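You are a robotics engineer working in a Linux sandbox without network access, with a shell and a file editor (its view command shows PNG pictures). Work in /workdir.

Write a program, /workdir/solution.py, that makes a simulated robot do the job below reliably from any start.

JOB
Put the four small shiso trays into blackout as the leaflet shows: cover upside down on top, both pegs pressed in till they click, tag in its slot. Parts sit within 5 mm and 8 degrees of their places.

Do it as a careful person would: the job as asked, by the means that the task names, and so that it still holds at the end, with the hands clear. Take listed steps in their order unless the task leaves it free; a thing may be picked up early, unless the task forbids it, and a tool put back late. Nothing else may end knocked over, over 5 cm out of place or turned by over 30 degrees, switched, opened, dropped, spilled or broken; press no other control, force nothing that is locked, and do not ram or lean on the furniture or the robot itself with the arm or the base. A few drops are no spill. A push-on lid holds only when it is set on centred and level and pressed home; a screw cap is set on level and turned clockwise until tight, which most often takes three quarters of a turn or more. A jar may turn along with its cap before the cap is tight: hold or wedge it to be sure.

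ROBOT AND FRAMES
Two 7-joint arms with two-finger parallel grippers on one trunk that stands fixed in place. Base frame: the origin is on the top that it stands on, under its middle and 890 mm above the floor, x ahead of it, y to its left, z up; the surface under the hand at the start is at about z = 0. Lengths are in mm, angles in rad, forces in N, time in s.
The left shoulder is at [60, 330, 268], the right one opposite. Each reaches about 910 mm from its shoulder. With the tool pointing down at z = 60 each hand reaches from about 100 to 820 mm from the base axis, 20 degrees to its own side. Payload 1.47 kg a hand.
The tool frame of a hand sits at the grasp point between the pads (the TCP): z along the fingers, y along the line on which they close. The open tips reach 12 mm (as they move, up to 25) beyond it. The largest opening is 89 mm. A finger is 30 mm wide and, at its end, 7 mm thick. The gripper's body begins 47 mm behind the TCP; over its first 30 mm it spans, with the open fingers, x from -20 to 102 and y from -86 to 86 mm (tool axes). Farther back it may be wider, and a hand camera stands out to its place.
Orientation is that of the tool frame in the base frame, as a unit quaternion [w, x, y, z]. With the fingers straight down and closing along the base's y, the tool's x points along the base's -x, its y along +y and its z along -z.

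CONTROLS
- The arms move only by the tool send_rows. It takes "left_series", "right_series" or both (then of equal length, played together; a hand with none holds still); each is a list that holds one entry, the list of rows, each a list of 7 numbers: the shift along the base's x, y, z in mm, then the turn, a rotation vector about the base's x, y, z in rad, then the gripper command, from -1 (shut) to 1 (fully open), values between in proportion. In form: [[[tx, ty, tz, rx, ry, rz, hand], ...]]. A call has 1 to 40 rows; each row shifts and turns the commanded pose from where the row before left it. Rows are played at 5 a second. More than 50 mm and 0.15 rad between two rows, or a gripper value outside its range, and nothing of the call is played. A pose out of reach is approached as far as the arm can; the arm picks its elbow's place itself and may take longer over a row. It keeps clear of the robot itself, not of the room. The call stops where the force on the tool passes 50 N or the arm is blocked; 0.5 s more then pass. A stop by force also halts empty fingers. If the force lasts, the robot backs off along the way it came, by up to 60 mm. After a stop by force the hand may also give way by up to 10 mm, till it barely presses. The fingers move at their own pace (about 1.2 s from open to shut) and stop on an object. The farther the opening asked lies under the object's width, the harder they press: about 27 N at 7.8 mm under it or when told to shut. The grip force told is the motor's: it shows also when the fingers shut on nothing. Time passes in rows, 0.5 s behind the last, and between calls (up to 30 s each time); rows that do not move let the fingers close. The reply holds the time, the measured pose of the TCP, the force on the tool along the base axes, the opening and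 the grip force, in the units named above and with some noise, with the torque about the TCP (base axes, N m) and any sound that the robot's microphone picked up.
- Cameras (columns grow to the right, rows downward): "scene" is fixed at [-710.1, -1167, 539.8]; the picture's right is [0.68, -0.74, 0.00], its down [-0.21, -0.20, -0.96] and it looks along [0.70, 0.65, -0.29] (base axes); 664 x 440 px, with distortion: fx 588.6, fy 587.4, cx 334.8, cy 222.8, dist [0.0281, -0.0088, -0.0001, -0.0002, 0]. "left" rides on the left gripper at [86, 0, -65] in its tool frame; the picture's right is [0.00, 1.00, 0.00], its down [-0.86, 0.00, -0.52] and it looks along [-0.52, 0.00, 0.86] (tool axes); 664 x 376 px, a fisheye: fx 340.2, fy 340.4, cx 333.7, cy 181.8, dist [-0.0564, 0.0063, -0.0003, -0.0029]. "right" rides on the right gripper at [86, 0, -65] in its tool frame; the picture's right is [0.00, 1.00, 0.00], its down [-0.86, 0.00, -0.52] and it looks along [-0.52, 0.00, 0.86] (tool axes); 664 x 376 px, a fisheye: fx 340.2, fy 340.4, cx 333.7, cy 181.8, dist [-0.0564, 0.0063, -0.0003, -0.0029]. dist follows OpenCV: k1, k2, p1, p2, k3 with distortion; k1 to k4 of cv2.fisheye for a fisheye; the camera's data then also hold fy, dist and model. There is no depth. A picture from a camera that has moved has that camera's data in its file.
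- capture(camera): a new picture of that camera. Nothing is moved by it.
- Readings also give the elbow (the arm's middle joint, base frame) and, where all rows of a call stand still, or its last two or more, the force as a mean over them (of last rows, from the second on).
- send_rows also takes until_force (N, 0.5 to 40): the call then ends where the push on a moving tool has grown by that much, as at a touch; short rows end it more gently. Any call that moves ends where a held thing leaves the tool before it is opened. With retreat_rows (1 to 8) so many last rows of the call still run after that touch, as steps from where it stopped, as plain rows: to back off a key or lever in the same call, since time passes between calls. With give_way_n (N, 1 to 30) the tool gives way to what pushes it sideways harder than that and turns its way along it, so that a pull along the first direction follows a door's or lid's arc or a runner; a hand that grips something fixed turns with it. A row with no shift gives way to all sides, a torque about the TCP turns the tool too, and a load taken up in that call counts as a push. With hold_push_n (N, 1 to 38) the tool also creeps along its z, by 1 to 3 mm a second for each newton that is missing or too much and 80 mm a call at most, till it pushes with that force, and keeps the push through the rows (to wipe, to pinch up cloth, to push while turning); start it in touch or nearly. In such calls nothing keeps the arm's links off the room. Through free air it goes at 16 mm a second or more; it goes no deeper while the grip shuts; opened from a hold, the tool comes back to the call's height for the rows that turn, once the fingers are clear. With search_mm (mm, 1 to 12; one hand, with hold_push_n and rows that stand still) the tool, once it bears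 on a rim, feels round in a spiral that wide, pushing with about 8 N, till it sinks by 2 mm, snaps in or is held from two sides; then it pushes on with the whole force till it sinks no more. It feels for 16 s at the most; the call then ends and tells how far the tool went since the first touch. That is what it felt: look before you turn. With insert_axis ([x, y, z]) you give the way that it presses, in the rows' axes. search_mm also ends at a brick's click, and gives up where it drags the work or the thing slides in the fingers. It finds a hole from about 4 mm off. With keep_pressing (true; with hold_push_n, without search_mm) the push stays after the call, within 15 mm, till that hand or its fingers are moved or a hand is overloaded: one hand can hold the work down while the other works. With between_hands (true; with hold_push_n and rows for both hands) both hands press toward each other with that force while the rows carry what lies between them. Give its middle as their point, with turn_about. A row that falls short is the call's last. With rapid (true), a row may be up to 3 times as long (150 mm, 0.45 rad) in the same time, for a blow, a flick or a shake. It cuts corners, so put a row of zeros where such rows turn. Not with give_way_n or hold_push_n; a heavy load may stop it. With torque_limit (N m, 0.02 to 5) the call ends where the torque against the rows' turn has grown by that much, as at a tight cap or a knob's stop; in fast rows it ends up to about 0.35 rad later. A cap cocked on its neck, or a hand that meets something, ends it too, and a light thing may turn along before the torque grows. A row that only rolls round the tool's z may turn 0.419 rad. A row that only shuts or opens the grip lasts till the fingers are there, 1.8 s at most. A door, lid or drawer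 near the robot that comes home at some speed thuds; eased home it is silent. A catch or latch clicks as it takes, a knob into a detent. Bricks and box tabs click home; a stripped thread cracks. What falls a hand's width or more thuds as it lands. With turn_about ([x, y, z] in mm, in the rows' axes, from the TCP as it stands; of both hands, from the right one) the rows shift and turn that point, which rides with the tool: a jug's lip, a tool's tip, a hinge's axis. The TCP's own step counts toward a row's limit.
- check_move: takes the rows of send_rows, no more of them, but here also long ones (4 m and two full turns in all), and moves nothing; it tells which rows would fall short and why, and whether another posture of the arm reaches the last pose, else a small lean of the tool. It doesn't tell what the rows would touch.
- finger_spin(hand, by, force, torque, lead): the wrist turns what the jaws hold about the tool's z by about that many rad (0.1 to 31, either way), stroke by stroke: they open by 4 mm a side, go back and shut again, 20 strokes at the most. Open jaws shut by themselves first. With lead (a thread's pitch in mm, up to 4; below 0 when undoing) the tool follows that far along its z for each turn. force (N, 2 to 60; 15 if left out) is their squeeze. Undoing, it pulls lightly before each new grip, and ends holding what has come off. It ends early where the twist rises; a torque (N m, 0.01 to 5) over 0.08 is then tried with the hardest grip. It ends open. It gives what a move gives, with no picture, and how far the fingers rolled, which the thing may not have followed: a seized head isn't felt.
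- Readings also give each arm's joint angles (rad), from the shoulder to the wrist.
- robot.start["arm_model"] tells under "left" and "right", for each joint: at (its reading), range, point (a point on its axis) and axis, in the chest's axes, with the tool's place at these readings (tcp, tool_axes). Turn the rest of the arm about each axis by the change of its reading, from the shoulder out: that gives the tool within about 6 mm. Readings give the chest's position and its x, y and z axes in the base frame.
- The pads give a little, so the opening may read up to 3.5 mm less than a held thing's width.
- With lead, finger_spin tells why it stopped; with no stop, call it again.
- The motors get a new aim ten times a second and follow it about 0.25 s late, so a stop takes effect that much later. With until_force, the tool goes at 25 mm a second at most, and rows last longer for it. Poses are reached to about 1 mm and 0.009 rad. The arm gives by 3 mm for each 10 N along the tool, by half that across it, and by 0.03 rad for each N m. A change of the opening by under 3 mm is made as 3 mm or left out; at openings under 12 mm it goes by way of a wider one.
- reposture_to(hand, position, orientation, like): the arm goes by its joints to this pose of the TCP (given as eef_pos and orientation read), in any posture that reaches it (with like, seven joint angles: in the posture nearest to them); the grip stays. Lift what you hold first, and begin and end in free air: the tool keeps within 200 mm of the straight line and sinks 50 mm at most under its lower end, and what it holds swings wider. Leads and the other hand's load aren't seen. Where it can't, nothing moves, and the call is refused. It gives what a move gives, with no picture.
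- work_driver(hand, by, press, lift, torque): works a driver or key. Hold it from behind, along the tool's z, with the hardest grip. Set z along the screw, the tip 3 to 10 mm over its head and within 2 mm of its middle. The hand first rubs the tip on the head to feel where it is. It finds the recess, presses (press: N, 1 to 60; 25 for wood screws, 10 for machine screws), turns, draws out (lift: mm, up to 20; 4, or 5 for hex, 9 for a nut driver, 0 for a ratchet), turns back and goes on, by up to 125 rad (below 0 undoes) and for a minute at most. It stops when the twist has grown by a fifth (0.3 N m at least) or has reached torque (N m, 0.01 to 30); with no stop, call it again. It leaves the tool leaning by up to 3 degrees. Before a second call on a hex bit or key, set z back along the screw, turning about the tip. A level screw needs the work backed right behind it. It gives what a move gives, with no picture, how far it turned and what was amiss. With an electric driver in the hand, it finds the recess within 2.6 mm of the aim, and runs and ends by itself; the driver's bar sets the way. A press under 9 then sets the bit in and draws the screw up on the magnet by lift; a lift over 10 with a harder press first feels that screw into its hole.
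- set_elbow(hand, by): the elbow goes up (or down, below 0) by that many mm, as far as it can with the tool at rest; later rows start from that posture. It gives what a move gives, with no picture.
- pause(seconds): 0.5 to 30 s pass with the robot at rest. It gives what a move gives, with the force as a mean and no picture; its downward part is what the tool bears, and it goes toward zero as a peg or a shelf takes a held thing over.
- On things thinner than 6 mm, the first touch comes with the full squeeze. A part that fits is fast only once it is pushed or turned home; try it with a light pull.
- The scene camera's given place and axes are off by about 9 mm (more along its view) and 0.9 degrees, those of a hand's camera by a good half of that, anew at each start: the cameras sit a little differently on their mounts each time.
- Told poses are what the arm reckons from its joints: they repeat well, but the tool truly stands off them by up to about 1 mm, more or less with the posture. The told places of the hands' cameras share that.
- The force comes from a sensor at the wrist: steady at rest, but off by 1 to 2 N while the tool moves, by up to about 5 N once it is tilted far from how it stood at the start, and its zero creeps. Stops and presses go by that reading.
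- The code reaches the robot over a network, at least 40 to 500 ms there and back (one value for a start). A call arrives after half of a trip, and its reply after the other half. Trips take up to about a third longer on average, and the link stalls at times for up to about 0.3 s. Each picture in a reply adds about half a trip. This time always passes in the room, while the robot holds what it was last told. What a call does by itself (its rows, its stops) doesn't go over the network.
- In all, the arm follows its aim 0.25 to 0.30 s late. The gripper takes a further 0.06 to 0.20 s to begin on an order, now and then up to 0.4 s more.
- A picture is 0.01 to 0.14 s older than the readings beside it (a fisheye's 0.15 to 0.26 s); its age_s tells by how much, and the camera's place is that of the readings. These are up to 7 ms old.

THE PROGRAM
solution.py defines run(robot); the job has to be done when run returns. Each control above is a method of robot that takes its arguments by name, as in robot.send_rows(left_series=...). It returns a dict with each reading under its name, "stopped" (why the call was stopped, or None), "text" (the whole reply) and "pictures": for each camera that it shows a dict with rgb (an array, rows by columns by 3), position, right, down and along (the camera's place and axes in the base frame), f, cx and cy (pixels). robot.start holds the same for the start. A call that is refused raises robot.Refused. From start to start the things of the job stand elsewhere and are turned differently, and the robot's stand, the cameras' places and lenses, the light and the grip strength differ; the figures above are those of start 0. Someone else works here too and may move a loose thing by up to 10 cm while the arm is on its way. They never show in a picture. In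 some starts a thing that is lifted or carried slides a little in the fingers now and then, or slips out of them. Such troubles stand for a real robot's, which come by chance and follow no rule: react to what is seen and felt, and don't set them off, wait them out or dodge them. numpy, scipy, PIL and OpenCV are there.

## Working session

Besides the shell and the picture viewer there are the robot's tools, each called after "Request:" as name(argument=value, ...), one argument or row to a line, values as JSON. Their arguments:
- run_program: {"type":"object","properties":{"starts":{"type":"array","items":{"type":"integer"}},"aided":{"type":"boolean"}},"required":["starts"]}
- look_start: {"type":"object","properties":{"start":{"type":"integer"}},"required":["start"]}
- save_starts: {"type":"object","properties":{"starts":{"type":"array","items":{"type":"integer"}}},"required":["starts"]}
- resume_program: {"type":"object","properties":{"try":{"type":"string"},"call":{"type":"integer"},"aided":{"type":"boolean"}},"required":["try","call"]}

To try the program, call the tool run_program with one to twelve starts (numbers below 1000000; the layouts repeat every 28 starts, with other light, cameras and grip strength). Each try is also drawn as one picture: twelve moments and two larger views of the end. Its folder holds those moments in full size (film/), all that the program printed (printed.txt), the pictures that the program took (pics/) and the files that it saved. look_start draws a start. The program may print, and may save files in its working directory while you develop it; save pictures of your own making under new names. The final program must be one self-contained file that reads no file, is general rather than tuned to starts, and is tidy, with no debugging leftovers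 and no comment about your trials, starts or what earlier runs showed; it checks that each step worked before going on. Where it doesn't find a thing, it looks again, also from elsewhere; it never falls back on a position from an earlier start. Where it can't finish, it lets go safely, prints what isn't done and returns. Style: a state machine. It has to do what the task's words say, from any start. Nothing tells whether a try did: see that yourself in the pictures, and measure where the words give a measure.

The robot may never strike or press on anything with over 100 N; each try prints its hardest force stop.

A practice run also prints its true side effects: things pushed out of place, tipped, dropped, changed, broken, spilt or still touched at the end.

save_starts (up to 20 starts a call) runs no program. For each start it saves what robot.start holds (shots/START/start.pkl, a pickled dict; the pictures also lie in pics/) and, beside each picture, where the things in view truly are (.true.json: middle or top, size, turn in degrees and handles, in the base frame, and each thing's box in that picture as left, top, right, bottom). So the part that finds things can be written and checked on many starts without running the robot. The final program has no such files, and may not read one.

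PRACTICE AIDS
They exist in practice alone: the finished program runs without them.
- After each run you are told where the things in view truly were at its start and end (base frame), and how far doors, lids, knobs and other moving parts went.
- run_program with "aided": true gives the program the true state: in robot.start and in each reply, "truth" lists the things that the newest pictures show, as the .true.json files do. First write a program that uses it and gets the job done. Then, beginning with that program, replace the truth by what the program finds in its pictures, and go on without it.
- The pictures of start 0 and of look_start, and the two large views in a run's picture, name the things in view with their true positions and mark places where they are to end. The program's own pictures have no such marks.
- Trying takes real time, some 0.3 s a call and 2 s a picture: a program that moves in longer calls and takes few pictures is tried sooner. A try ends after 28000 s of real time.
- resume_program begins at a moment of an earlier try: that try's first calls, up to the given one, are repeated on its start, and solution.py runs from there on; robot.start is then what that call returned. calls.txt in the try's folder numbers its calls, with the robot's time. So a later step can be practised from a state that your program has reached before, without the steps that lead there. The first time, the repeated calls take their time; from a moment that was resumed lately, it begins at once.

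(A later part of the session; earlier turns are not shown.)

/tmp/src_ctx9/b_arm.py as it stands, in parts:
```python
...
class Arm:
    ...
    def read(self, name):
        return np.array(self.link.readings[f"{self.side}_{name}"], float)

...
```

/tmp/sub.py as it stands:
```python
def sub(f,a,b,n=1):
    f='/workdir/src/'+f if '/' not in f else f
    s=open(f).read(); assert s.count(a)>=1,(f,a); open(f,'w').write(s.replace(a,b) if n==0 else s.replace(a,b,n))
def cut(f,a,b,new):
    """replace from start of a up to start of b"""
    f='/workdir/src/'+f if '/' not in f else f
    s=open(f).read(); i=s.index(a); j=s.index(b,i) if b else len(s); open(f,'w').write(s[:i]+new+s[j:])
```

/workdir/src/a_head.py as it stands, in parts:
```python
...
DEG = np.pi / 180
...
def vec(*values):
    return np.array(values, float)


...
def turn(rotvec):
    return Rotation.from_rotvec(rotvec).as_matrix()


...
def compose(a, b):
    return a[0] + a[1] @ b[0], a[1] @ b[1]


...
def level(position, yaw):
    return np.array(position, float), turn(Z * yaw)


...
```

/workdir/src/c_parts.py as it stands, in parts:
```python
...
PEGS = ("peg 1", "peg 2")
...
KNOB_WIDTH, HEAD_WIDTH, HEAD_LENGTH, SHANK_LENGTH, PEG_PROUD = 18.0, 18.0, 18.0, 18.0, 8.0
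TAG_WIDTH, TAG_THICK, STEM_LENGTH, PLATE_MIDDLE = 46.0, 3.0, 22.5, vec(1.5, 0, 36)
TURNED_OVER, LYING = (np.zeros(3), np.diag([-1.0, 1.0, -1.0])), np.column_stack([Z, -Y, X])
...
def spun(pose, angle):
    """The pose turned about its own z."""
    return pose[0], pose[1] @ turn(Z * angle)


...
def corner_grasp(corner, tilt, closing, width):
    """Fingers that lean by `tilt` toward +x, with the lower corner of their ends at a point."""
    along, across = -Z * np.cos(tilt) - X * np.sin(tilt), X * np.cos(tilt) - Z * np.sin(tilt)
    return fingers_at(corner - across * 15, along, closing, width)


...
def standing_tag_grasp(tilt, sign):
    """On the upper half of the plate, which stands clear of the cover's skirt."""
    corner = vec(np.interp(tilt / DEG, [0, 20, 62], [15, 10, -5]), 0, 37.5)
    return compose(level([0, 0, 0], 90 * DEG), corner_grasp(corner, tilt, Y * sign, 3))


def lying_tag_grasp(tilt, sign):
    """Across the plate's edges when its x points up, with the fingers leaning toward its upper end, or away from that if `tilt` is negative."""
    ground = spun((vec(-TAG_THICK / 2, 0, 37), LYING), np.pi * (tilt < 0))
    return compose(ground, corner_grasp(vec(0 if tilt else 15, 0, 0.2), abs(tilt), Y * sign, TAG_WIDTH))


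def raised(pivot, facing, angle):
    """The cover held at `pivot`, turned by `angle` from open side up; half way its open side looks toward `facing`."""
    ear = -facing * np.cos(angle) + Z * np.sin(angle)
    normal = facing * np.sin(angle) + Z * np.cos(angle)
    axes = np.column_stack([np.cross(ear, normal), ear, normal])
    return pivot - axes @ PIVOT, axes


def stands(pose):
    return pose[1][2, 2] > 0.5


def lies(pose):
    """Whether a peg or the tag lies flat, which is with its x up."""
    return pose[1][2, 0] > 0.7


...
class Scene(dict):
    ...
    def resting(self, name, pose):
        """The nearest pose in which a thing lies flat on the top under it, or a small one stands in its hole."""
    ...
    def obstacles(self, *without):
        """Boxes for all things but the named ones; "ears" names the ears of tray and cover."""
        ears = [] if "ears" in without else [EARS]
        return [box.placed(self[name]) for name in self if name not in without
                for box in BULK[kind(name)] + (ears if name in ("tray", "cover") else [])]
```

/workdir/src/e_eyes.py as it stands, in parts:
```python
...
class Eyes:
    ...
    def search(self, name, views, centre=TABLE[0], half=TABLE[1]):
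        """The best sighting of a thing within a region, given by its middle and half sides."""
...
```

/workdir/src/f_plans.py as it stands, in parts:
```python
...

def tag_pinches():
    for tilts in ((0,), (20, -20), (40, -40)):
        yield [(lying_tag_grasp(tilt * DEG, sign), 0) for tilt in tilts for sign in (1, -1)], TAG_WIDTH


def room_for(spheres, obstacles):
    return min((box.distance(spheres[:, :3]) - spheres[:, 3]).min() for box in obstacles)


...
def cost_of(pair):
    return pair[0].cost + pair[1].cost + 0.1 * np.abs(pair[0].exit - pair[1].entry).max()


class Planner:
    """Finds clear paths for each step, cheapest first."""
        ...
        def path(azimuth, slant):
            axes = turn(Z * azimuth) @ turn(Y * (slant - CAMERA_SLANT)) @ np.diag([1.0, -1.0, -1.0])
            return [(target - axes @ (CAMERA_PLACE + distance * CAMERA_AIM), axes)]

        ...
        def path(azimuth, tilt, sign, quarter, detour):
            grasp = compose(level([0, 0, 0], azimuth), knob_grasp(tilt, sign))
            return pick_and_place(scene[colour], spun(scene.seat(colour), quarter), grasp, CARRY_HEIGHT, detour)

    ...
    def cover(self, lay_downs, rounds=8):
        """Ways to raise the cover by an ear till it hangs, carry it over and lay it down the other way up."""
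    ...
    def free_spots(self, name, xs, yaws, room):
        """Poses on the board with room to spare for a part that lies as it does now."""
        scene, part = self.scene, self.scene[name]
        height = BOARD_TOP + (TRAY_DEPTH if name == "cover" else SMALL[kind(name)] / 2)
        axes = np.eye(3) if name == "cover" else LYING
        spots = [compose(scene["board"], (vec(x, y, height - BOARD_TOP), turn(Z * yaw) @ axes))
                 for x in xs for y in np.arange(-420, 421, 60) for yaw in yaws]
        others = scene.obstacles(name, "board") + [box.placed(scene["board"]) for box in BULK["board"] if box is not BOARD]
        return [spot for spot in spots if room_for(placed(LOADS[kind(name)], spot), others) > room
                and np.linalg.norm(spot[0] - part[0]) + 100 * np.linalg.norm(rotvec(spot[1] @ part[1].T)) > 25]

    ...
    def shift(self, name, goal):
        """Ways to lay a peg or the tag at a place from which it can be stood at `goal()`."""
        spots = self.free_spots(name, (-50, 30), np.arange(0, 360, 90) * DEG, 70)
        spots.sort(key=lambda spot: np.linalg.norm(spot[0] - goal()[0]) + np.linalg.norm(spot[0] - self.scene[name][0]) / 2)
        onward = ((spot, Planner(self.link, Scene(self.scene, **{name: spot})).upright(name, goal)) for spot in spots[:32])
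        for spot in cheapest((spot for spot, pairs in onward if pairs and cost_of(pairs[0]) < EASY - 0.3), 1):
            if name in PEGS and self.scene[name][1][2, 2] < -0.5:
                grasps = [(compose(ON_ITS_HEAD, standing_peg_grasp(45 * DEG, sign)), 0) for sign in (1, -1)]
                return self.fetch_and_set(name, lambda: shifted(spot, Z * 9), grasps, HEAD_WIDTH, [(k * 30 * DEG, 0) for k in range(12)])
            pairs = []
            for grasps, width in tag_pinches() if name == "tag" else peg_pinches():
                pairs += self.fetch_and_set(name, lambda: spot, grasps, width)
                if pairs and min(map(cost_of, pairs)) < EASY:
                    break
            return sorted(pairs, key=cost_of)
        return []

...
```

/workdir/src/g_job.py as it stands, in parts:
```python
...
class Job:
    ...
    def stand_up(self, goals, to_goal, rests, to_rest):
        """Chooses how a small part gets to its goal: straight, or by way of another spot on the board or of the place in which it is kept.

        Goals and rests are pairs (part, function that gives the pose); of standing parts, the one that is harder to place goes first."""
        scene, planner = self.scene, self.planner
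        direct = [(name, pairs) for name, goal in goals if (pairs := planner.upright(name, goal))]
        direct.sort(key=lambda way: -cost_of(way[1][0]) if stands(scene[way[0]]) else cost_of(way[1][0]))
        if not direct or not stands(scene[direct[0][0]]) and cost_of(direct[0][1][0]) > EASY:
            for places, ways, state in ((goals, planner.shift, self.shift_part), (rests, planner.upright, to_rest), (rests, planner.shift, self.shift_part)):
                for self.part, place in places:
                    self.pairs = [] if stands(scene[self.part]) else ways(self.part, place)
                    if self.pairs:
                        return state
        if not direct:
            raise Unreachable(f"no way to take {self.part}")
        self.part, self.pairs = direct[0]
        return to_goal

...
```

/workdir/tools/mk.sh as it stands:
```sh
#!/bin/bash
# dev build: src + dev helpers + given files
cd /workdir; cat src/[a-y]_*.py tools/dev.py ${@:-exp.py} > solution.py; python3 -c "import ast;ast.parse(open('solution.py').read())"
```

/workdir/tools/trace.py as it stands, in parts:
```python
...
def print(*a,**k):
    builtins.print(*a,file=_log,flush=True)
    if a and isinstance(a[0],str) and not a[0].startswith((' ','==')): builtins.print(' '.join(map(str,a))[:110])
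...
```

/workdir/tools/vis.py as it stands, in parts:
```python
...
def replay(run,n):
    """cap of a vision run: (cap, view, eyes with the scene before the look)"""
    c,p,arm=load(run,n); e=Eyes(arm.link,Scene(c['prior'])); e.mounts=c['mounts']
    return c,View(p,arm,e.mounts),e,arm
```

View /workdir/view/m.png

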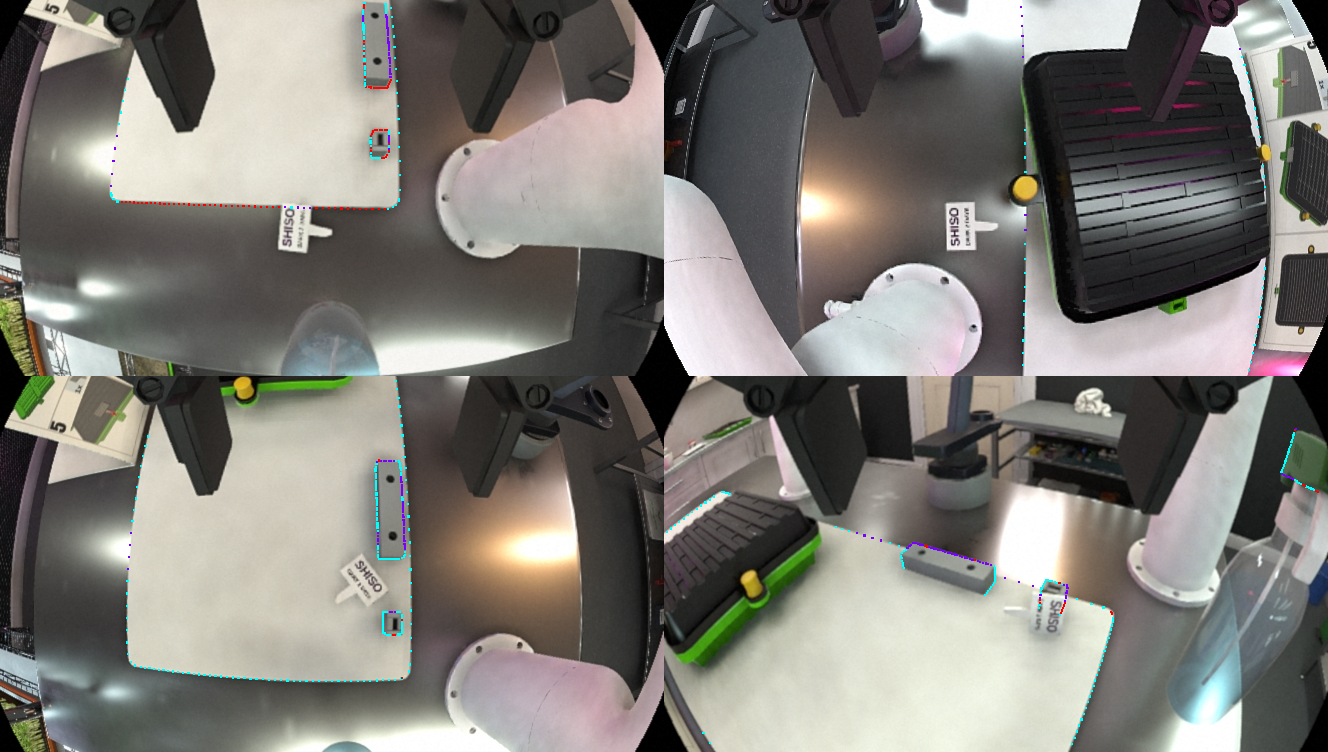

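```bash
cd /workdir && cat > /tmp/e4.py <<'E'
exec(open('/tmp/sub.py').read())
cut('c_parts.py','def lying_tag_grasp(','def raised(','''def lying_tag_grasp(tilt, sign, height=37, width=TAG_WIDTH):
    """Across a tag whose x points up, with the fingers leaning toward its upper end, or away from that if `tilt` is negative."""
    ground = spun((vec(-TAG_THICK / 2, 0, height), LYING), np.pi * (tilt < 0))
    return compose(ground, corner_grasp(vec(0 if tilt else 15, 0, 0.2), abs(tilt), Y * sign, width))


''')
sub('c_parts.py','TAG_WIDTH, TAG_THICK, STEM_LENGTH, PLATE_MIDDLE = 46.0, 3.0, 22.5,','TAG_WIDTH, TAG_THICK, STEM_WIDTH, STEM_LENGTH, PLATE_MIDDLE = 46.0, 3.0, 9.5, 22.5,')
cut('f_plans.py','def tag_pinches():','def room_for','''def tag_pinches(flat):
    """The same for the tag: by the plate's edges or by the stem if it lies flat, else by its faces."""
    if not flat:
        yield [(compose(level([0, 0, 0], half), standing_tag_grasp(tilt * DEG, sign)), 0)
               for tilt in (0, 20, 50, 75, 90) for half in (0, np.pi) for sign in (1, -1)], TAG_THICK
    for tilts in ((0,), (20, -20), (40, -40)) if flat else ():
        yield [(lying_tag_grasp(tilt * DEG, sign), 0) for tilt in tilts for sign in (1, -1)], TAG_WIDTH
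        yield [(lying_tag_grasp(tilt * DEG, sign, np.interp(tilt, [-20, 0, 20], [8, 5, 17]), STEM_WIDTH), 0.5) for tilt in tilts for sign in (1, -1)], STEM_WIDTH


''')
cut('f_plans.py','''        """Poses on the board with room to spare''','''        others = scene.obstacles(name, "board")''','''        """Poses on the board with room to spare for a part: lying for a peg, else as it rests now."""
        scene, part = self.scene, self.scene[name]
        axes = LYING if name in PEGS else scene["board"][1].T @ scene.resting(name, part)[1]
        spots = [scene.resting(name, compose(scene["board"], (vec(x, y, 0), turn(Z * yaw) @ axes)))
                 for x in xs for y in np.arange(-420, 421, 60) for yaw in yaws]
''')
sub('f_plans.py','tag_pinches() if','tag_pinches(lies(self.scene[name])) if')
sub('g_job.py','''self.pairs = [] if stands(scene[self.part]) else ways(self.part, place)''','''self.pairs = [] if self.part in PEGS and stands(scene[self.part]) else ways(self.part, place)''')
E
python3 /tmp/e4.py; python3 - <<'E'
import re
s=open('/workdir/src/f_plans.py').read()
s=s.replace('''        axes = LYING if name in PEGS else scene["board"][1].T @ scene.resting(name, part)[1]
''','''        axes = LYING if name in PEGS else np.eye(3) if name == "cover" else scene.resting(name, part)[1]
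''').replace("with room to spare for a part: lying for a peg, else as it rests now.","with room to spare for a lying peg, the open cover, or the tag as it rests now.")
open('/workdir/src/f_plans.py','w').write(s)
E
cat > /tmp/t4.py <<'E'
import sys; exec(open('/workdir/tools/vis.py').read())
for run,n in [('041_start40',57),('041_start41',54),('041_start42',68),('041_start43',54)]:
    c,v,e,arm=replay(run,n); sc=e.scene; pl=Planner(arm.link,sc); t=time.time()
    p=pl.shift('tag',sc.slot); print(run,len(p),p and (round(cost_of(p[0]),1),p[0][0].opening,p[0][1].path[1][0]),round(time.time()-t,1))
E
python3 /tmp/t4.py; tools/lg.sh 041_start40 "== gauge" 6 12 170; tools/lg.sh 041_start42 "== gauge" 6 12 170
```

```text
041_start40 9 (np.float64(4.6), 20.5, array([289.06, 115.4 ,  36.96])) 0.6
041_start41 0 [] 0.4
041_start42 90 (np.float64(3.1), 20.5, array([284.68,  96.16,  36.78])) 0.8
041_start43 9 (np.float64(1.8), 14.0, array([365.07, 113.89,  50.71])) 3.9
   see 29  purple [306.6, -176.4, 14.0] yaw 96 tilt 0 ERR [-0.4, 0.5, -0.5] ttilt 0 moved 0.4
   see 29  pink [197.7, -187.7, 14.5] yaw 5 tilt 0 ERR [0.7, 1.3, -0.0] ttilt 0 moved 0.6
== lay_cover cover 431.2
   plan right 4.1 tilt 55 args [1.0, -0.35, 0.0, 0.96, 1.0, 0.0, 0.0, 0.0]
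   see 30  cover [289.5, -514.8, 48.0] yaw 159 tilt 0 ERR [-0.5, 0.2, 0.0] ttilt 0 moved 1.1
       right 5 464.7 [239.1, -650.0, 59.3] F [-0.2, -0.2, -0.1] w 39.7 []
== gauge_hang cover 479.9
       right 3 482.6 [384.5, -113.8, 305.8] F [0.2, 0.1, -0.2] w 25.7 [ 9 (right hand): TOUCH']
    hang -0.7655835638403701
       right 4 495.0 [108.6, -140.1, 73.5] F [0.7, 0.4, -1.0] w 25.7 [ 6 (right hand): TOUCH']
   plan right 0.3 tilt 25 args [4.71, 0.0]
   see 31  cover [248.5, -127.7, 48.0] yaw -85 tilt 180 ERR [0.5, 0.3, -0.0] ttilt 180 moved 5.3
   plan right 0.3 tilt 25 args [5.5, 0.87]
   see 32  tray [243.3, -129.3, 48.0] yaw 96 tilt 0 ERR [2.4, -0.4, 0.0] ttilt 0 moved 4.2
   see 32  cover [247.9, -128.0, 48.0] yaw -85 tilt 180 ERR [-0.1, -0.0, -0.0] ttilt 180 moved 0.7
   plan right 0.3 tilt 25 args [5.5, 0.0]
   see 33  tray [241.0, -129.2, 48.0] yaw 95 tilt 0 ERR [0.2, -0.3, 0.0] ttilt 0 moved 2.3
   see 33  cover [248.7, -127.8, 48.0] yaw -85 tilt 180 ERR [0.7, 0.2, -0.0] ttilt 180 moved 0.8
== place_peg peg 1 528.4
   plan right 0.2 tilt 25 args [0.0, 0.0]
   see 29  cover [354.8, -569.1, 48.0] yaw 112 tilt 0 ERR [-0.2, -0.1, 0.0] ttilt 0 moved 1.3
== lay_cover cover 442.3
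   plan right 1.6 tilt 55 args [1.0, 0.52, 0.0, 0.96, -1.0, 0.0, 0.0, 0.0]
   see 30  cover [354.8, -569.1, 48.0] yaw 112 tilt 0 ERR [-0.2, -0.1, 0.0] ttilt 0 moved 0.0
       right 5 465.4 [220.3, -621.9, 59.7] F [0.0, 0.5, -0.3] w 40.1 []
== gauge_hang cover 481.4
       right 3 483.9 [340.4, -254.5, 298.7] F [0.1, 0.1, 0.0] w 25.7 [ 9 (right hand): TOUCH']
    hang -1.5882701097976095
       right 4 494.7 [340.3, 8.6, 73.0] F [-0.3, 0.4, 0.6] w 25.9 [ 5 (right hand): TOUCH']
   plan left 0.3 tilt 25 args [4.71, 0.0]
   see 31  cover [340.1, -132.2, 48.0] yaw -180 tilt 180 ERR [0.1, -0.2, 0.0] ttilt 180 moved 6.8
   plan left 0.2 tilt 25 args [3.14, 0.87]
   see 32  tray [340.1, -125.3, 48.0] yaw -180 tilt 0 ERR [0.1, -0.3, -0.0] ttilt 0 moved 5.3
   see 32  cover [340.9, -132.6, 48.0] yaw -180 tilt 180 ERR [0.9, -0.6, 0.0] ttilt 180 moved 0.9
   plan left 0.2 tilt 25 args [4.71, 0.0]
   see 33  tray [340.4, -125.0, 48.0] yaw -180 tilt 0 ERR [0.4, -0.0, 0.0] ttilt 0 moved 0.5
   see 33  cover [340.4, -132.2, 48.0] yaw -180 tilt 180 ERR [0.4, -0.2, 0.0] ttilt 180 moved 0.6
== place_peg peg 1 534.9
```

```bash
cd /workdir && cat > tools/hang.py <<'E'
import glob,re,sys,numpy as np
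for f in sorted(glob.glob('runs/*/log.txt')):
    if f<'runs/'+sys.argv[1]: continue
    L=open(f).read().split('\n'); tray=None
    for i,l in enumerate(L):
        def true(l):
            m=re.search(r'(?:tray|cover) (\[.*?\]) yaw (\S+).*ERR (\[.*?\])',l); return np.array(eval(m[1]))-eval(m[3]),float(m[2])
        if re.search(r'see \d+ +tray.*ERR',l): tray=true(l)
        if l.startswith('    hang'):
            t=[true(x) for x in L[i:i+14] if re.search(r'see \d+ +tray.*ERR',x)]; c=[true(x) for x in L[i:i+14] if re.search(r'see \d+ +cover.*ERR',x)]
            args=[x for x in L[i-8:i] if 'plan' in x]
            hand=[x for x in L[i:i+4] if re.search(r'(left|right) 4 ',x)]
            if not(t and c and hand): continue
            h=np.array(eval(re.search(r'\[.*?\]',hand[0])[0])); u=(h-tray[0])[:2]; u/=np.linalg.norm(u); w=np.array([-u[1],u[0]])
            d=(t[-1][0]-tray[0])[:2]; e=(c[-1][0]-tray[0])[:2]
            print(f[5:-8],'hang %.1f'%float(l.split()[1]),'tray moved along %.1f across %.1f'%(d@u,d@w),'cover along %.1f across %.1f'%(e@u,e@w),'handz',h[2],args and args[-1].split('args')[1])
E
python3 tools/hang.py 037; sed -n '/^def laying/,/return stations/p' src/f_plans.py | head -3
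```

```text
037_start1 hang 4.0 tray moved along 0.0 across 0.0 cover along -1.0 across 11.0 handz 72.9  [1.0, -0.35, 0.0, 0.96, -1.0, 0.0, 0.0, 0.0]
037_start2 hang 4.0 tray moved along -0.1 across 0.1 cover along 1.1 across -10.8 handz 72.1  [1.0, -0.35, 3.14, 0.96, -1.0, 0.0, 0.0, 0.0]
038_start28 hang 3.2 tray moved along 0.0 across 0.0 cover along -0.0 across -11.0 handz 72.0  [1.0, 0.52, 0.0, 0.96, -1.0, 0.0, 0.0, 0.0]
038_start30 hang 0.9 tray moved along -0.0 across -0.0 cover along 0.3 across -12.0 handz 72.7  [1.0, -0.35, 3.14, 0.96, -1.0, 0.0, 0.0, 0.0]
038_start31 hang 4.0 tray moved along 0.0 across 0.0 cover along 1.0 across -12.0 handz 72.5  [1.0, 0.52, 0.0, 0.96, -1.0, 0.0, 0.0, 0.0]
038_start32 hang 0.3 tray moved along -0.1 across 0.0 cover along -1.4 across -0.9 handz 73.0  [1.0, 0.52, 0.0, 0.96, -1.0, 0.0, 0.0, 0.0]
038_start33 hang 0.4 tray moved along 0.1 across 0.1 cover along 0.6 across -0.9 handz 72.2  [1.0, 0.09, 3.14, 0.96, 1.0, 0.0, 0.0, 0.0]
039_start37 hang -1.8 tray moved along 0.0 across 0.0 cover along 1.0 across 10.0 handz 71.7  [1.0, -0.35, 3.14, 0.96, -1.0, 0.0, 0.0, 0.0]
040_start36 hang 0.8 tray moved along 0.0 across 0.0 cover along 0.0 across -11.0 handz 72.0  [1.0, 0.52, 3.14, 0.96, -1.0, 0.0, 0.0, 0.0]
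040_start37 hang -1.7 tray moved along 0.0 across 0.0 cover along 2.3 across -7.8 handz 71.5  [1.0, -0.35, 3.14, 0.96, 1.0, 0.0, 0.0, 0.0]
040_start38 hang -2.4 tray moved along 0.0 across 0.0 cover along 1.0 across -10.0 handz 72.1  [1.0, 0.52, 3.14, 0.96, -1.0, 0.0, 0.0, 0.0]
040_start39 hang -0.9 tray moved along 0.0 across 0.0 cover along 0.0 across -9.0 handz 72.2  [1.0, 0.09, 3.14, 0.96, -1.0, 0.0, 0.0, 0.0]
041_start40 hang -0.8 tray moved along 6.1 across 0.4 cover along -1.1 across 0.1 handz 73.5  [1.0, -0.35, 0.0, 0.96, 1.0, 0.0, 0.0, 0.0]
def laying(tray, lean, end, tilt, skew):
    """Stations on which the hanging cover trips over the end of one ear of the tray and comes down toward `end`.
```

```bash
cd /workdir && tools/mk.sh tools/trace.py tools/trace_eyes.py
```

```text
(no output)
```

Request:
run_program(
  starts=[44,45,46,47,48,49,50,51,52,53,54,55],
  aided=true,
)

```text
start 44: the program ran to its end; ended at 713 s after 387 calls; force stops 0; side effects: none; picture: runs/042_start44/film.png
truly, at the start (base frame, mm): square watering tray middle [307.0, -137.0, 28.0], turned 100.0 degrees; small shiso tray middle [282.0, 239.0, 40.0], turned -92.0 degrees; small shiso tray middle [419.0, 98.0, 40.0], turned -1.0 degrees; small shiso tray middle [281.0, 99.0, 40.0], turned 90.0 degrees; small shiso tray middle [419.0, 221.0, 40.0], turned -89.0 degrees; square cover tray middle [287.0, -501.0, 28.0], turned -110.0 degrees; crop tag middle [184.0, 245.0, 37.0], turned -91.0 degrees; rim peg middle [183.0, 160.0, 29.0], turned -91.0 degrees; rim peg middle [183.0, 100.0, 29.0], turned -91.0 degrees; misting bottle trigger middle [269.0, 408.0, 184.0], turned to -0.0 degrees (shut 0.0, open 20.0); misting bottle middle [239.0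, 413.0, 114.0], turned 170.0 degrees; blackout leaflet middle [599.0, -135.0, 133.0], turned -90.0 degrees; tray work board middle [318.0, -156.0, 17.0], turned -91.0 degrees
truly, at the end (base frame, mm): square watering tray middle [307.0, -137.0, 28.0], turned 100.0 degrees; small shiso tray middle [254.0, -203.0, 46.0], turned -80.0 degrees; small shiso tray middle [362.0, -183.0, 46.0], turned 10.0 degrees; small shiso tray middle [235.0, -94.0, 46.0], turned 100.0 degrees; small shiso tray middle [343.0, -76.0, 46.0], turned -80.0 degrees; square cover tray middle [299.0, -139.0, 68.0], turned 100.0 degrees; crop tag middle [428.0, -116.0, 51.0], turned -80.0 degrees; rim peg middle [275.0, -7.0, 54.0], turned -80.0 degrees; rim peg middle [322.0, -271.0, 54.0], turned 127.0 degrees; misting bottle middle [239.0, 413.0, 114.0], turned 170.0 degrees
truly, parts that move: misting bottle trigger turns from 0 (shut) to 20 (open) degrees: -0 at the start, -0 to -0 on the way, -0 at the end
The blackout set is complete.

start 45: the program ran to its end; ended at 1051 s after 570 calls; force stops 0; side effects: mister tipped; mister on the floor; mister was pushed out of place; mister was dropped, not set down; picture: runs/042_start45/film.png
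truly, at the start (base frame, mm): square watering tray middle [286.0, 259.0, 28.0], turned 1.0 degrees; small shiso tray middle [282.0, 624.0, 40.0], turned -92.0 degrees; small shiso tray middle [416.0, 480.0, 40.0], turned -1.0 degrees; small shiso tray middle [279.0, 484.0, 40.0], turned 90.0 degrees; small shiso tray middle [440.0, 720.0, 36.0], turned 10.0 degrees; square cover tray middle [244.0, -68.0, 28.0], turned -6.0 degrees; crop tag middle [184.0, 631.0, 37.0], turned -91.0 degrees; rim peg middle [172.0, 584.0, 17.0], turned -125.0 degrees; rim peg middle [118.0, 475.0, 9.0], turned -114.0 degrees; misting bottle trigger middle [269.0, 758.0, 184.0], turned to -0.0 degrees (shut 0.0, open 20.0); misting bottle middle [239.0, 763.0, 114.0], turned 170.0 degrees; tray work board middle [312.0, 228.0, 17.0], turned -91.0 degrees; blackout leaflet middle [597.0, 260.0, 133.0], turned -89.0 degrees
truly, at the end (base frame, mm): square watering tray middle [287.0, 260.0, 28.0], turned 2.0 degrees; small shiso tray middle [229.0, 321.0, 46.0], turned -88.0 degrees; small shiso tray middle [338.0, 324.0, 46.0], turned 93.0 degrees; square cover tray middle [291.0, 238.0, 72.0], turned -165.0 degrees; crop tag middle [184.0, 631.0, 37.0], turned -91.0 degrees; rim peg middle [182.0, 546.0, 29.0], turned 15.0 degrees; rim peg middle [420.0, 272.0, 55.0], turned 68.0 degrees; tray work board middle [312.0, 228.0, 17.0], turned -91.0 degrees; blackout leaflet middle [597.0, 260.0, 133.0], turned -89.0 degrees
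truly, parts that move: misting bottle trigger turns from 0 (shut) to 20 (open) degrees: -0 at the start, -0 to -0 on the way, -0 at the end
shift_part: the fingers missed peg 2
shift_part: the fingers missed peg 2
peg_to_rack: stopped (left hand): the arm was blocked (hand on something outside); the commanded pose is now t
peg_to_tray: the cover is out of place
lay_cover: no clear way for cover
lay_cover: no clear way for cover
lay_cover: no clear way for cover
lay_cover: no clear way for cover
lay_cover: no clear way for cover
lay_cover: no clear way for cover
lay_cover: no clear way for cover
lay_cover: no clear way for cover
Not done: cover, peg 2, tag

start 46: the program ran to its end; ended at 886 s after 453 calls; force stops 0; side effects: none; picture: runs/042_start46/film.png
truly, at the start (base frame, mm): square watering tray middle [259.0, -121.0, 28.0], turned -176.0 degrees; small shiso tray middle [285.0, 295.0, 40.0], turned -91.0 degrees; small shiso tray middle [423.0, 155.0, 40.0], turned 0.0 degrees; small shiso tray middle [285.0, 155.0, 40.0], turned 91.0 degrees; small shiso tray middle [539.0, 300.0, 32.0], turned 158.0 degrees; square cover tray middle [313.0, -467.0, 28.0], turned -169.0 degrees; crop tag middle [187.0, 300.0, 37.0], turned -90.0 degrees; rim peg middle [187.0, 215.0, 29.0], turned -90.0 degrees; rim peg middle [176.0, 83.0, 17.0], turned 164.0 degrees; misting bottle trigger middle [269.0, 458.0, 184.0], turned to -0.0 degrees (shut 0.0, open 20.0); misting bottle middle [239.0, 463.0, 114.0], turned 170.0 degrees; blackout leaflet middle [595.0, -100.0, 133.0], turned -90.0 degrees; tray work board middle [325.0, -100.0, 17.0], turned -90.0 degrees
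truly, at the end (base frame, mm): square watering tray middle [260.0, -121.0, 28.0], turned -176.0 degrees; square cover tray middle [261.0, -130.0, 68.0], turned 4.0 degrees; crop tag middle [251.0, 1.0, 51.0], turned 4.0 degrees; rim peg middle [127.0, -139.0, 54.0], turned 2.0 degrees; rim peg middle [394.0, -121.0, 55.0], turned -178.0 degrees; misting bottle trigger middle [269.0, 458.0, 184.0], turned to -0.0 degrees (shut 0.0, open 20.0); misting bottle middle [239.0, 463.0, 114.0], turned 170.0 degrees
truly, parts that move: misting bottle trigger turns from 0 (shut) to 20 (open) degrees: -0 at the start, -0 to -0 on the way, -0 at the end
shift_part: stopped in row 6 (right hand): the held thing left the tool; the commanded pose is now the measure
The blackout set is complete.

start 47: the program ran to its end; ended at 679 s after 433 calls; force stops 0; side effects: none; picture: runs/042_start47/film.png
truly, at the start (base frame, mm): square watering tray middle [326.0, 222.0, 28.0], turned -90.0 degrees; small shiso tray middle [282.0, 597.0, 40.0], turned -91.0 degrees; small shiso tray middle [419.0, 457.0, 40.0], turned 0.0 degrees; small shiso tray middle [281.0, 457.0, 40.0], turned 91.0 degrees; small shiso tray middle [466.0, 616.0, 40.0], turned -105.0 degrees; square cover tray middle [232.0, -120.0, 28.0], turned 2.0 degrees; crop tag middle [184.0, 603.0, 37.0], turned -90.0 degrees; rim peg middle [190.0, 392.0, 17.0], turned 175.0 degrees; rim peg middle [183.0, 458.0, 29.0], turned -90.0 degrees; misting bottle trigger middle [269.0, 758.0, 184.0], turned to -0.0 degrees (shut 0.0, open 20.0); misting bottle middle [239.0, 763.0, 114.0], turned 170.0 degrees; blackout leaflet middle [600.0, 274.0, 133.0], turned -90.0 degrees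; tray work board middle [320.0, 202.0, 17.0], turned -90.0 degrees
truly, at the end (base frame, mm): square watering tray middle [327.0, 222.0, 28.0], turned -91.0 degrees; square cover tray middle [336.0, 221.0, 68.0], turned -91.0 degrees; crop tag middle [204.0, 222.0, 51.0], turned 90.0 degrees; rim peg middle [337.0, 356.0, 54.0], turned 82.0 degrees; rim peg middle [334.0, 88.0, 54.0], turned 146.0 degrees; misting bottle trigger middle [269.0, 758.0, 184.0], turned to -0.0 degrees (shut 0.0, open 20.0); misting bottle middle [239.0, 763.0, 114.0], turned 170.0 degrees
truly, parts that move: misting bottle trigger turns from 0 (shut) to 20 (open) degrees: -0 at the start, -0 to -0 on the way, -0 at the end
The blackout set is complete.

start 48: the program ran to its end; ended at 647 s after 418 calls; force stops 0; side effects: none; picture: runs/042_start48/film.png
truly, at the start (base frame, mm): square watering tray middle [331.0, -80.0, 28.0], turned -90.0 degrees; small shiso tray middle [296.0, 345.0, 40.0], turned -99.0 degrees; small shiso tray middle [457.0, 189.0, 40.0], turned 76.0 degrees; small shiso tray middle [285.0, 155.0, 40.0], turned 91.0 degrees; small shiso tray middle [547.0, 331.0, 32.0], turned 91.0 degrees; square cover tray middle [321.0, -459.0, 28.0], turned -91.0 degrees; crop tag middle [187.0, 300.0, 37.0], turned -90.0 degrees; rim peg middle [187.0, 215.0, 29.0], turned -90.0 degrees; rim peg middle [174.0, 63.0, 17.0], turned -59.0 degrees; misting bottle trigger middle [269.0, 458.0, 184.0], turned to -0.0 degrees (shut 0.0, open 20.0); misting bottle middle [239.0, 463.0, 114.0], turned 170.0 degrees; blackout leaflet middle [595.0, -100.0, 133.0], turned -90.0 degrees; tray work board middle [325.0, -100.0, 17.0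], turned -90.0 degrees
truly, at the end (base frame, mm): square watering tray middle [332.0, -80.0, 28.0], turned -90.0 degrees; square cover tray middle [341.0, -81.0, 68.0], turned 90.0 degrees; crop tag middle [210.0, -79.0, 51.0], turned 90.0 degrees; rim peg middle [340.0, -214.0, 54.0], turned -92.0 degrees; rim peg middle [342.0, 54.0, 54.0], turned 117.0 degrees; misting bottle trigger middle [269.0, 458.0, 184.0], turned to -0.0 degrees (shut 0.0, open 20.0); misting bottle middle [239.0, 463.0, 114.0], turned 170.0 degrees
truly, parts that move: misting bottle trigger turns from 0 (shut) to 20 (open) degrees: -0 at the start, -0 to -0 on the way, -0 at the end
seat_pot: something is not where it was
The blackout set is complete.

start 49: the program ran to its end; ended at 668 s after 415 calls; force stops 0; side effects: none; picture: runs/042_start49/film.png
truly, at the start (base frame, mm): square watering tray middle [320.0, -176.0, 28.0], turned -91.0 degrees; small shiso tray middle [282.0, 200.0, 40.0], turned -92.0 degrees; small shiso tray middle [417.0, 57.0, 40.0], turned -1.0 degrees; small shiso tray middle [279.0, 60.0, 40.0], turned 90.0 degrees; small shiso tray middle [475.0, 228.0, 40.0], turned -161.0 degrees; square cover tray middle [318.0, -573.0, 28.0], turned 89.0 degrees; crop tag middle [184.0, 207.0, 37.0], turned -91.0 degrees; rim peg middle [209.0, 101.0, 17.0], turned 164.0 degrees; rim peg middle [125.0, 62.0, 9.0], turned -147.0 degrees; misting bottle trigger middle [269.0, 358.0, 184.0], turned to -0.0 degrees (shut 0.0, open 20.0); tray work board middle [313.0, -196.0, 17.0], turned -91.0 degrees; blackout leaflet middle [604.0, -180.0, 133.0], turned -90.0 degrees; misting bottle middle [239.0, 363.0, 114.0],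 turned 170.0 degrees
truly, at the end (base frame, mm): square watering tray middle [320.0, -176.0, 28.0], turned -91.0 degrees; small shiso tray middle [276.0, -120.0, 46.0], turned -1.0 degrees; small shiso tray middle [383.0, -233.0, 46.0], turned 89.0 degrees; small shiso tray middle [274.0, -231.0, 46.0], turned 179.0 degrees; square cover tray middle [330.0, -177.0, 68.0], turned -91.0 degrees; crop tag middle [198.0, -173.0, 51.0], turned 89.0 degrees; rim peg middle [332.0, -43.0, 54.0], turned 80.0 degrees; rim peg middle [327.0, -310.0, 54.0], turned 30.0 degrees
truly, parts that move: misting bottle trigger turns from 0 (shut) to 20 (open) degrees: -0 at the start, -0 to -0 on the way, -0 at the end
shift_part: stopped (right hand): the held thing left the tool; the commanded pose is now the measured one
The blackout set is complete.

start 50: the program ran to its end; ended at 724 s after 486 calls; force stops 0; side effects: none; picture: runs/042_start50/film.png
truly, at the start (base frame, mm): square watering tray middle [331.0, -180.0, 28.0], turned -90.0 degrees; small shiso tray middle [291.0, 243.0, 40.0], turned 177.0 degrees; small shiso tray middle [423.0, 55.0, 40.0], turned 0.0 degrees; small shiso tray middle [285.0, 55.0, 40.0], turned 91.0 degrees; small shiso tray middle [478.0, 192.0, 40.0], turned -162.0 degrees; square cover tray middle [288.0, -493.0, 28.0], turned -167.0 degrees; crop tag middle [187.0, 200.0, 37.0], turned -90.0 degrees; rim peg middle [180.0, -52.0, 17.0], turned -63.0 degrees; rim peg middle [200.0, 26.0, 17.0], turned -91.0 degrees; misting bottle trigger middle [269.0, 358.0, 184.0], turned to -0.0 degrees (shut 0.0, open 20.0); misting bottle middle [239.0, 363.0, 114.0], turned 170.0 degrees; tray work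 board middle [325.0, -200.0, 17.0], turned -90.0 degrees; blackout leaflet middle [604.0, -201.0, 133.0], turned -90.0 degrees
truly, at the end (base frame, mm): square watering tray middle [332.0, -180.0, 28.0], turned -90.0 degrees; square cover tray middle [341.0, -180.0, 68.0], turned 90.0 degrees; crop tag middle [210.0, -180.0, 51.0], turned 91.0 degrees; rim peg middle [341.0, -46.0, 54.0], turned 82.0 degrees; rim peg middle [341.0, -314.0, 54.0], turned -153.0 degrees
truly, parts that move: misting bottle trigger turns from 0 (shut) to 20 (open) degrees: -0 at the start, -0 to -0 on the way, -0 at the end
shift_part: the fingers missed peg 1
shift_part: something is not where it was
The blackout set is complete.

start 51: the program ran to its end; ended at 811 s after 472 calls; force stops 0; side effects: none; picture: runs/042_start51/film.png
truly, at the start (base frame, mm): square watering tray middle [326.0, -77.0, 28.0], turned -90.0 degrees; small shiso tray middle [281.0, 299.0, 40.0], turned -91.0 degrees; small shiso tray middle [418.0, 158.0, 40.0], turned 0.0 degrees; small shiso tray middle [280.0, 159.0, 40.0], turned 91.0 degrees; small shiso tray middle [458.0, 373.0, 38.0], turned -172.0 degrees; square cover tray middle [308.0, -500.0, 28.0], turned -173.0 degrees; crop tag middle [183.0, 304.0, 37.0], turned -90.0 degrees; rim peg middle [131.0, 63.0, 9.0], turned 12.0 degrees; rim peg middle [182.0, 112.0, 17.0], turned -47.0 degrees; misting bottle trigger middle [269.0, 458.0, 184.0], turned to -0.0 degrees (shut 0.0, open 20.0); misting bottle middle [239.0, 463.0, 114.0], turned 170.0 degrees; blackout leaflet middle [595.0, -100.0, 133.0], turned -90.0 degrees; tray work board middle [319.0, -97.0, 17.0], turned -90.0 degrees
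truly, at the end (base frame, mm): square watering tray middle [326.0, -77.0, 28.0], turned -90.0 degrees; square cover tray middle [334.0, -77.0, 68.0], turned -90.0 degrees; crop tag middle [183.0, 304.0, 37.0], turned -90.0 degrees; rim peg middle [251.0, 56.0, 17.0], turned 62.0 degrees; rim peg middle [335.0, 57.0, 54.0], turned 98.0 degrees; tray work board middle [319.0, -97.0, 17.0], turned -90.0 degrees; misting bottle trigger middle [269.0, 458.0, 184.0], turned to -0.0 degrees (shut 0.0, open 20.0); misting bottle middle [239.0, 463.0, 114.0], turned 170.0 degrees; blackout leaflet middle [595.0, -100.0, 133.0], turned -90.0 degrees
truly, parts that move: misting bottle trigger turns from 0 (shut) to 20 (open) degrees: -0 at the start, -0 to -0 on the way, -0 at the end
seat_pot: the fingers missed pink
place_peg: no way to take peg 2
place_peg: no way to take peg 2
place_peg: no way to take peg 2
place_peg: no way to take peg 2
place_peg: no way to take peg 2
place_peg: no way to take peg 2
place_peg: no way to take peg 2
place_peg: no way to take peg 2
place_peg: no way to take peg 2
Not done: peg 2, tag

start 52: the program ran to its end; ended at 692 s after 444 calls; force stops 0; side effects: none; picture: runs/042_start52/film.png
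truly, at the start (base frame, mm): square watering tray middle [331.0, -180.0, 28.0], turned -90.0 degrees; small shiso tray middle [285.0, 195.0, 40.0], turned -91.0 degrees; small shiso tray middle [423.0, 55.0, 40.0], turned 0.0 degrees; small shiso tray middle [296.0, 42.0, 40.0], turned -172.0 degrees; small shiso tray middle [450.0, 254.0, 40.0], turned 140.0 degrees; square cover tray middle [338.0, -572.0, 28.0], turned -79.0 degrees; crop tag middle [187.0, 200.0, 37.0], turned -90.0 degrees; rim peg middle [181.0, 19.0, 17.0], turned -143.0 degrees; rim peg middle [178.0, -194.0, 17.0], turned 36.0 degrees; blackout leaflet middle [601.0, -215.0, 133.0], turned -91.0 degrees; misting bottle trigger middle [269.0, 358.0, 184.0], turned to -0.0 degrees (shut 0.0, open 20.0); tray work board middle [325.0, -200.0, 17.0], turned -90.0 degrees; misting bottle middle [239.0, 363.0, 114.0], turned 170.0 degrees
truly, at the end (base frame, mm): square watering tray middle [332.0, -180.0, 28.0], turned -90.0 degrees; square cover tray middle [340.0, -180.0, 68.0], turned 90.0 degrees; crop tag middle [210.0, -181.0, 51.0], turned 90.0 degrees; rim peg middle [340.0, -47.0, 54.0], turned 104.0 degrees; rim peg middle [340.0, -315.0, 54.0], turned -77.0 degrees
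truly, parts that move: misting bottle trigger turns from 0 (shut) to 20 (open) degrees: -0 at the start, -0 to -0 on the way, -0 at the end
seat_pot: the fingers missed pink
The blackout set is complete.

start 53: the program ran to its end; ended at 744 s after 425 calls; force stops 0; side effects: none; picture: runs/042_start53/film.png
truly, at the start (base frame, mm): square watering tray middle [331.0, 220.0, 28.0], turned -90.0 degrees; small shiso tray middle [285.0, 595.0, 40.0], turned -91.0 degrees; small shiso tray middle [426.0, 441.0, 40.0], turned -97.0 degrees; small shiso tray middle [285.0, 455.0, 40.0], turned 91.0 degrees; small shiso tray middle [452.0, 610.0, 40.0], turned -56.0 degrees; square cover tray middle [247.0, -114.0, 28.0], turned -170.0 degrees; crop tag middle [187.0, 600.0, 37.0], turned -90.0 degrees; rim peg middle [187.0, 515.0, 29.0], turned -90.0 degrees; rim peg middle [187.0, 455.0, 29.0], turned -90.0 degrees; misting bottle trigger middle [269.0, 758.0, 184.0], turned to -0.0 degrees (shut 0.0, open 20.0); blackout leaflet middle [595.0, 200.0, 133.0], turned -90.0 degrees; misting bottle middle [239.0, 763.0, 114.0], turned 170.0 degrees; tray work board middle [325.0, 200.0, 17.0], turned -90.0 degrees
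truly, at the end (base frame, mm): square watering tray middle [333.0, 221.0, 28.0], turned -91.0 degrees; small shiso tray middle [395.0, 165.0, 46.0], turned 89.0 degrees; square cover tray middle [329.0, 221.0, 68.0], turned 84.0 degrees; crop tag middle [187.0, 600.0, 37.0], turned -90.0 degrees; rim peg middle [492.0, 227.0, 13.0], turned 176.0 degrees; rim peg middle [343.0, 354.0, 55.0], turned -45.0 degrees; blackout leaflet middle [595.0, 200.0, 133.0], turned -90.0 degrees; tray work board middle [325.0, 200.0, 17.0], turned -90.0 degrees
truly, parts that move: misting bottle trigger turns from 0 (shut) to 20 (open) degrees: -0 at the start, -0 to -0 on the way, -0 at the end
peg_to_tray: stopped (left hand): the held thing left the tool; the commanded pose is now the measured one
place_peg: no way to take peg 1
place_peg: no way to take peg 1
place_peg: no way to take peg 1
place_peg: no way to take peg 1
place_peg: no way to take peg 1
place_peg: no way to take peg 1
place_peg: no way to take peg 1
Not done: peg 1, tag

start 54: the program ran to its end; ended at 878 s after 479 calls; force stops 0; side effects: none; picture: runs/042_start54/film.png
truly, at the start (base frame, mm): square watering tray middle [273.0, -150.0, 28.0], turned 177.0 degrees; small shiso tray middle [283.0, 250.0, 40.0], turned -91.0 degrees; small shiso tray middle [422.0, 110.0, 40.0], turned 0.0 degrees; small shiso tray middle [284.0, 110.0, 40.0], turned 91.0 degrees; small shiso tray middle [459.0, 275.0, 40.0], turned -149.0 degrees; square cover tray middle [327.0, -539.0, 28.0], turned -8.0 degrees; crop tag middle [185.0, 255.0, 37.0], turned -90.0 degrees; rim peg middle [191.0, 52.0, 17.0], turned -117.0 degrees; rim peg middle [209.0, 166.0, 17.0], turned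 -17.0 degrees; misting bottle trigger middle [269.0, 458.0, 184.0], turned to -0.0 degrees (shut 0.0, open 20.0); blackout leaflet middle [595.0, -100.0, 133.0], turned -90.0 degrees; tray work board middle [324.0, -145.0, 17.0], turned -90.0 degrees; misting bottle middle [239.0, 463.0, 114.0], turned 170.0 degrees
truly, at the end (base frame, mm): square watering tray middle [274.0, -149.0, 28.0], turned 177.0 degrees; square cover tray middle [273.0, -157.0, 68.0], turned 177.0 degrees; crop tag middle [280.0, -27.0, 51.0], turned 178.0 degrees; rim peg middle [140.0, -151.0, 54.0], turned -173.0 degrees; rim peg middle [407.0, -164.0, 54.0], turned -34.0 degrees; misting bottle trigger middle [269.0, 458.0, 184.0], turned to -0.0 degrees (shut 0.0, open 20.0); misting bottle middle [239.0, 463.0, 114.0], turned 170.0 degrees
truly, parts that move: misting bottle trigger turns from 0 (shut) to 20 (open) degrees: -0 at the start, -0 to -0 on the way, -0 at the end
lay_cover: stopped in row 6 (right hand): the held thing left the tool; the commanded pose is now the measured
The blackout set is complete.

start 55: the program ran to its end; ended at 750 s after 484 calls; force stops 0; side effects: none; picture: runs/042_start55/film.png
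truly, at the start (base frame, mm): square watering tray middle [331.0, -130.0, 28.0], turned -90.0 degrees; small shiso tray middle [285.0, 245.0, 40.0], turned -91.0 degrees; small shiso tray middle [463.0, 135.0, 40.0], turned -2.0 degrees; small shiso tray middle [285.0, 105.0, 40.0], turned 91.0 degrees; small shiso tray middle [492.0, 277.0, 39.0], turned -155.0 degrees; square cover tray middle [309.0, -434.0, 28.0], turned 179.0 degrees; crop tag middle [187.0, 250.0, 37.0], turned -90.0 degrees; rim peg middle [190.0, 63.0, 17.0], turned -107.0 degrees; rim peg middle [219.0, 107.0, 17.0], turned -22.0 degrees; blackout leaflet middle [595.0, -150.0, 133.0], turned -90.0 degrees; misting bottle trigger middle [269.0, 408.0, 184.0], turned to -0.0 degrees (shut 0.0, open 20.0); tray work board middle [325.0, -150.0, 17.0], turned -90.0 degrees; misting bottle middle [239.0, 413.0, 114.0], turned 170.0 degrees
truly, at the end (base frame, mm): square watering tray middle [332.0, -129.0, 28.0], turned -90.0 degrees; square cover tray middle [341.0, -129.0, 68.0], turned -90.0 degrees; rim peg middle [341.0, 5.0, 54.0], turned 100.0 degrees; rim peg middle [341.0, -254.0, 66.0], turned -100.0 degrees; tray work board middle [325.0, -150.0, 17.0], turned -90.0 degrees; blackout leaflet middle [595.0, -150.0, 133.0], turned -90.0 degrees; misting bottle middle [239.0, 413.0, 114.0], turned 170.0 degrees
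truly, parts that move: misting bottle trigger turns from 0 (shut) to 20 (open) degrees: -0 at the start, -0 to -0 on the way, -0 at the end
seat_pot: something is not where it was
place_peg: no way to take peg 2
place_peg: no way to take peg 2
place_peg: no way to take peg 2
place_peg: no way to take peg 2
place_peg: no way to take peg 2
place_peg: no way to take peg 2
place_peg: no way to take peg 2
Not done: peg 2, tag
```

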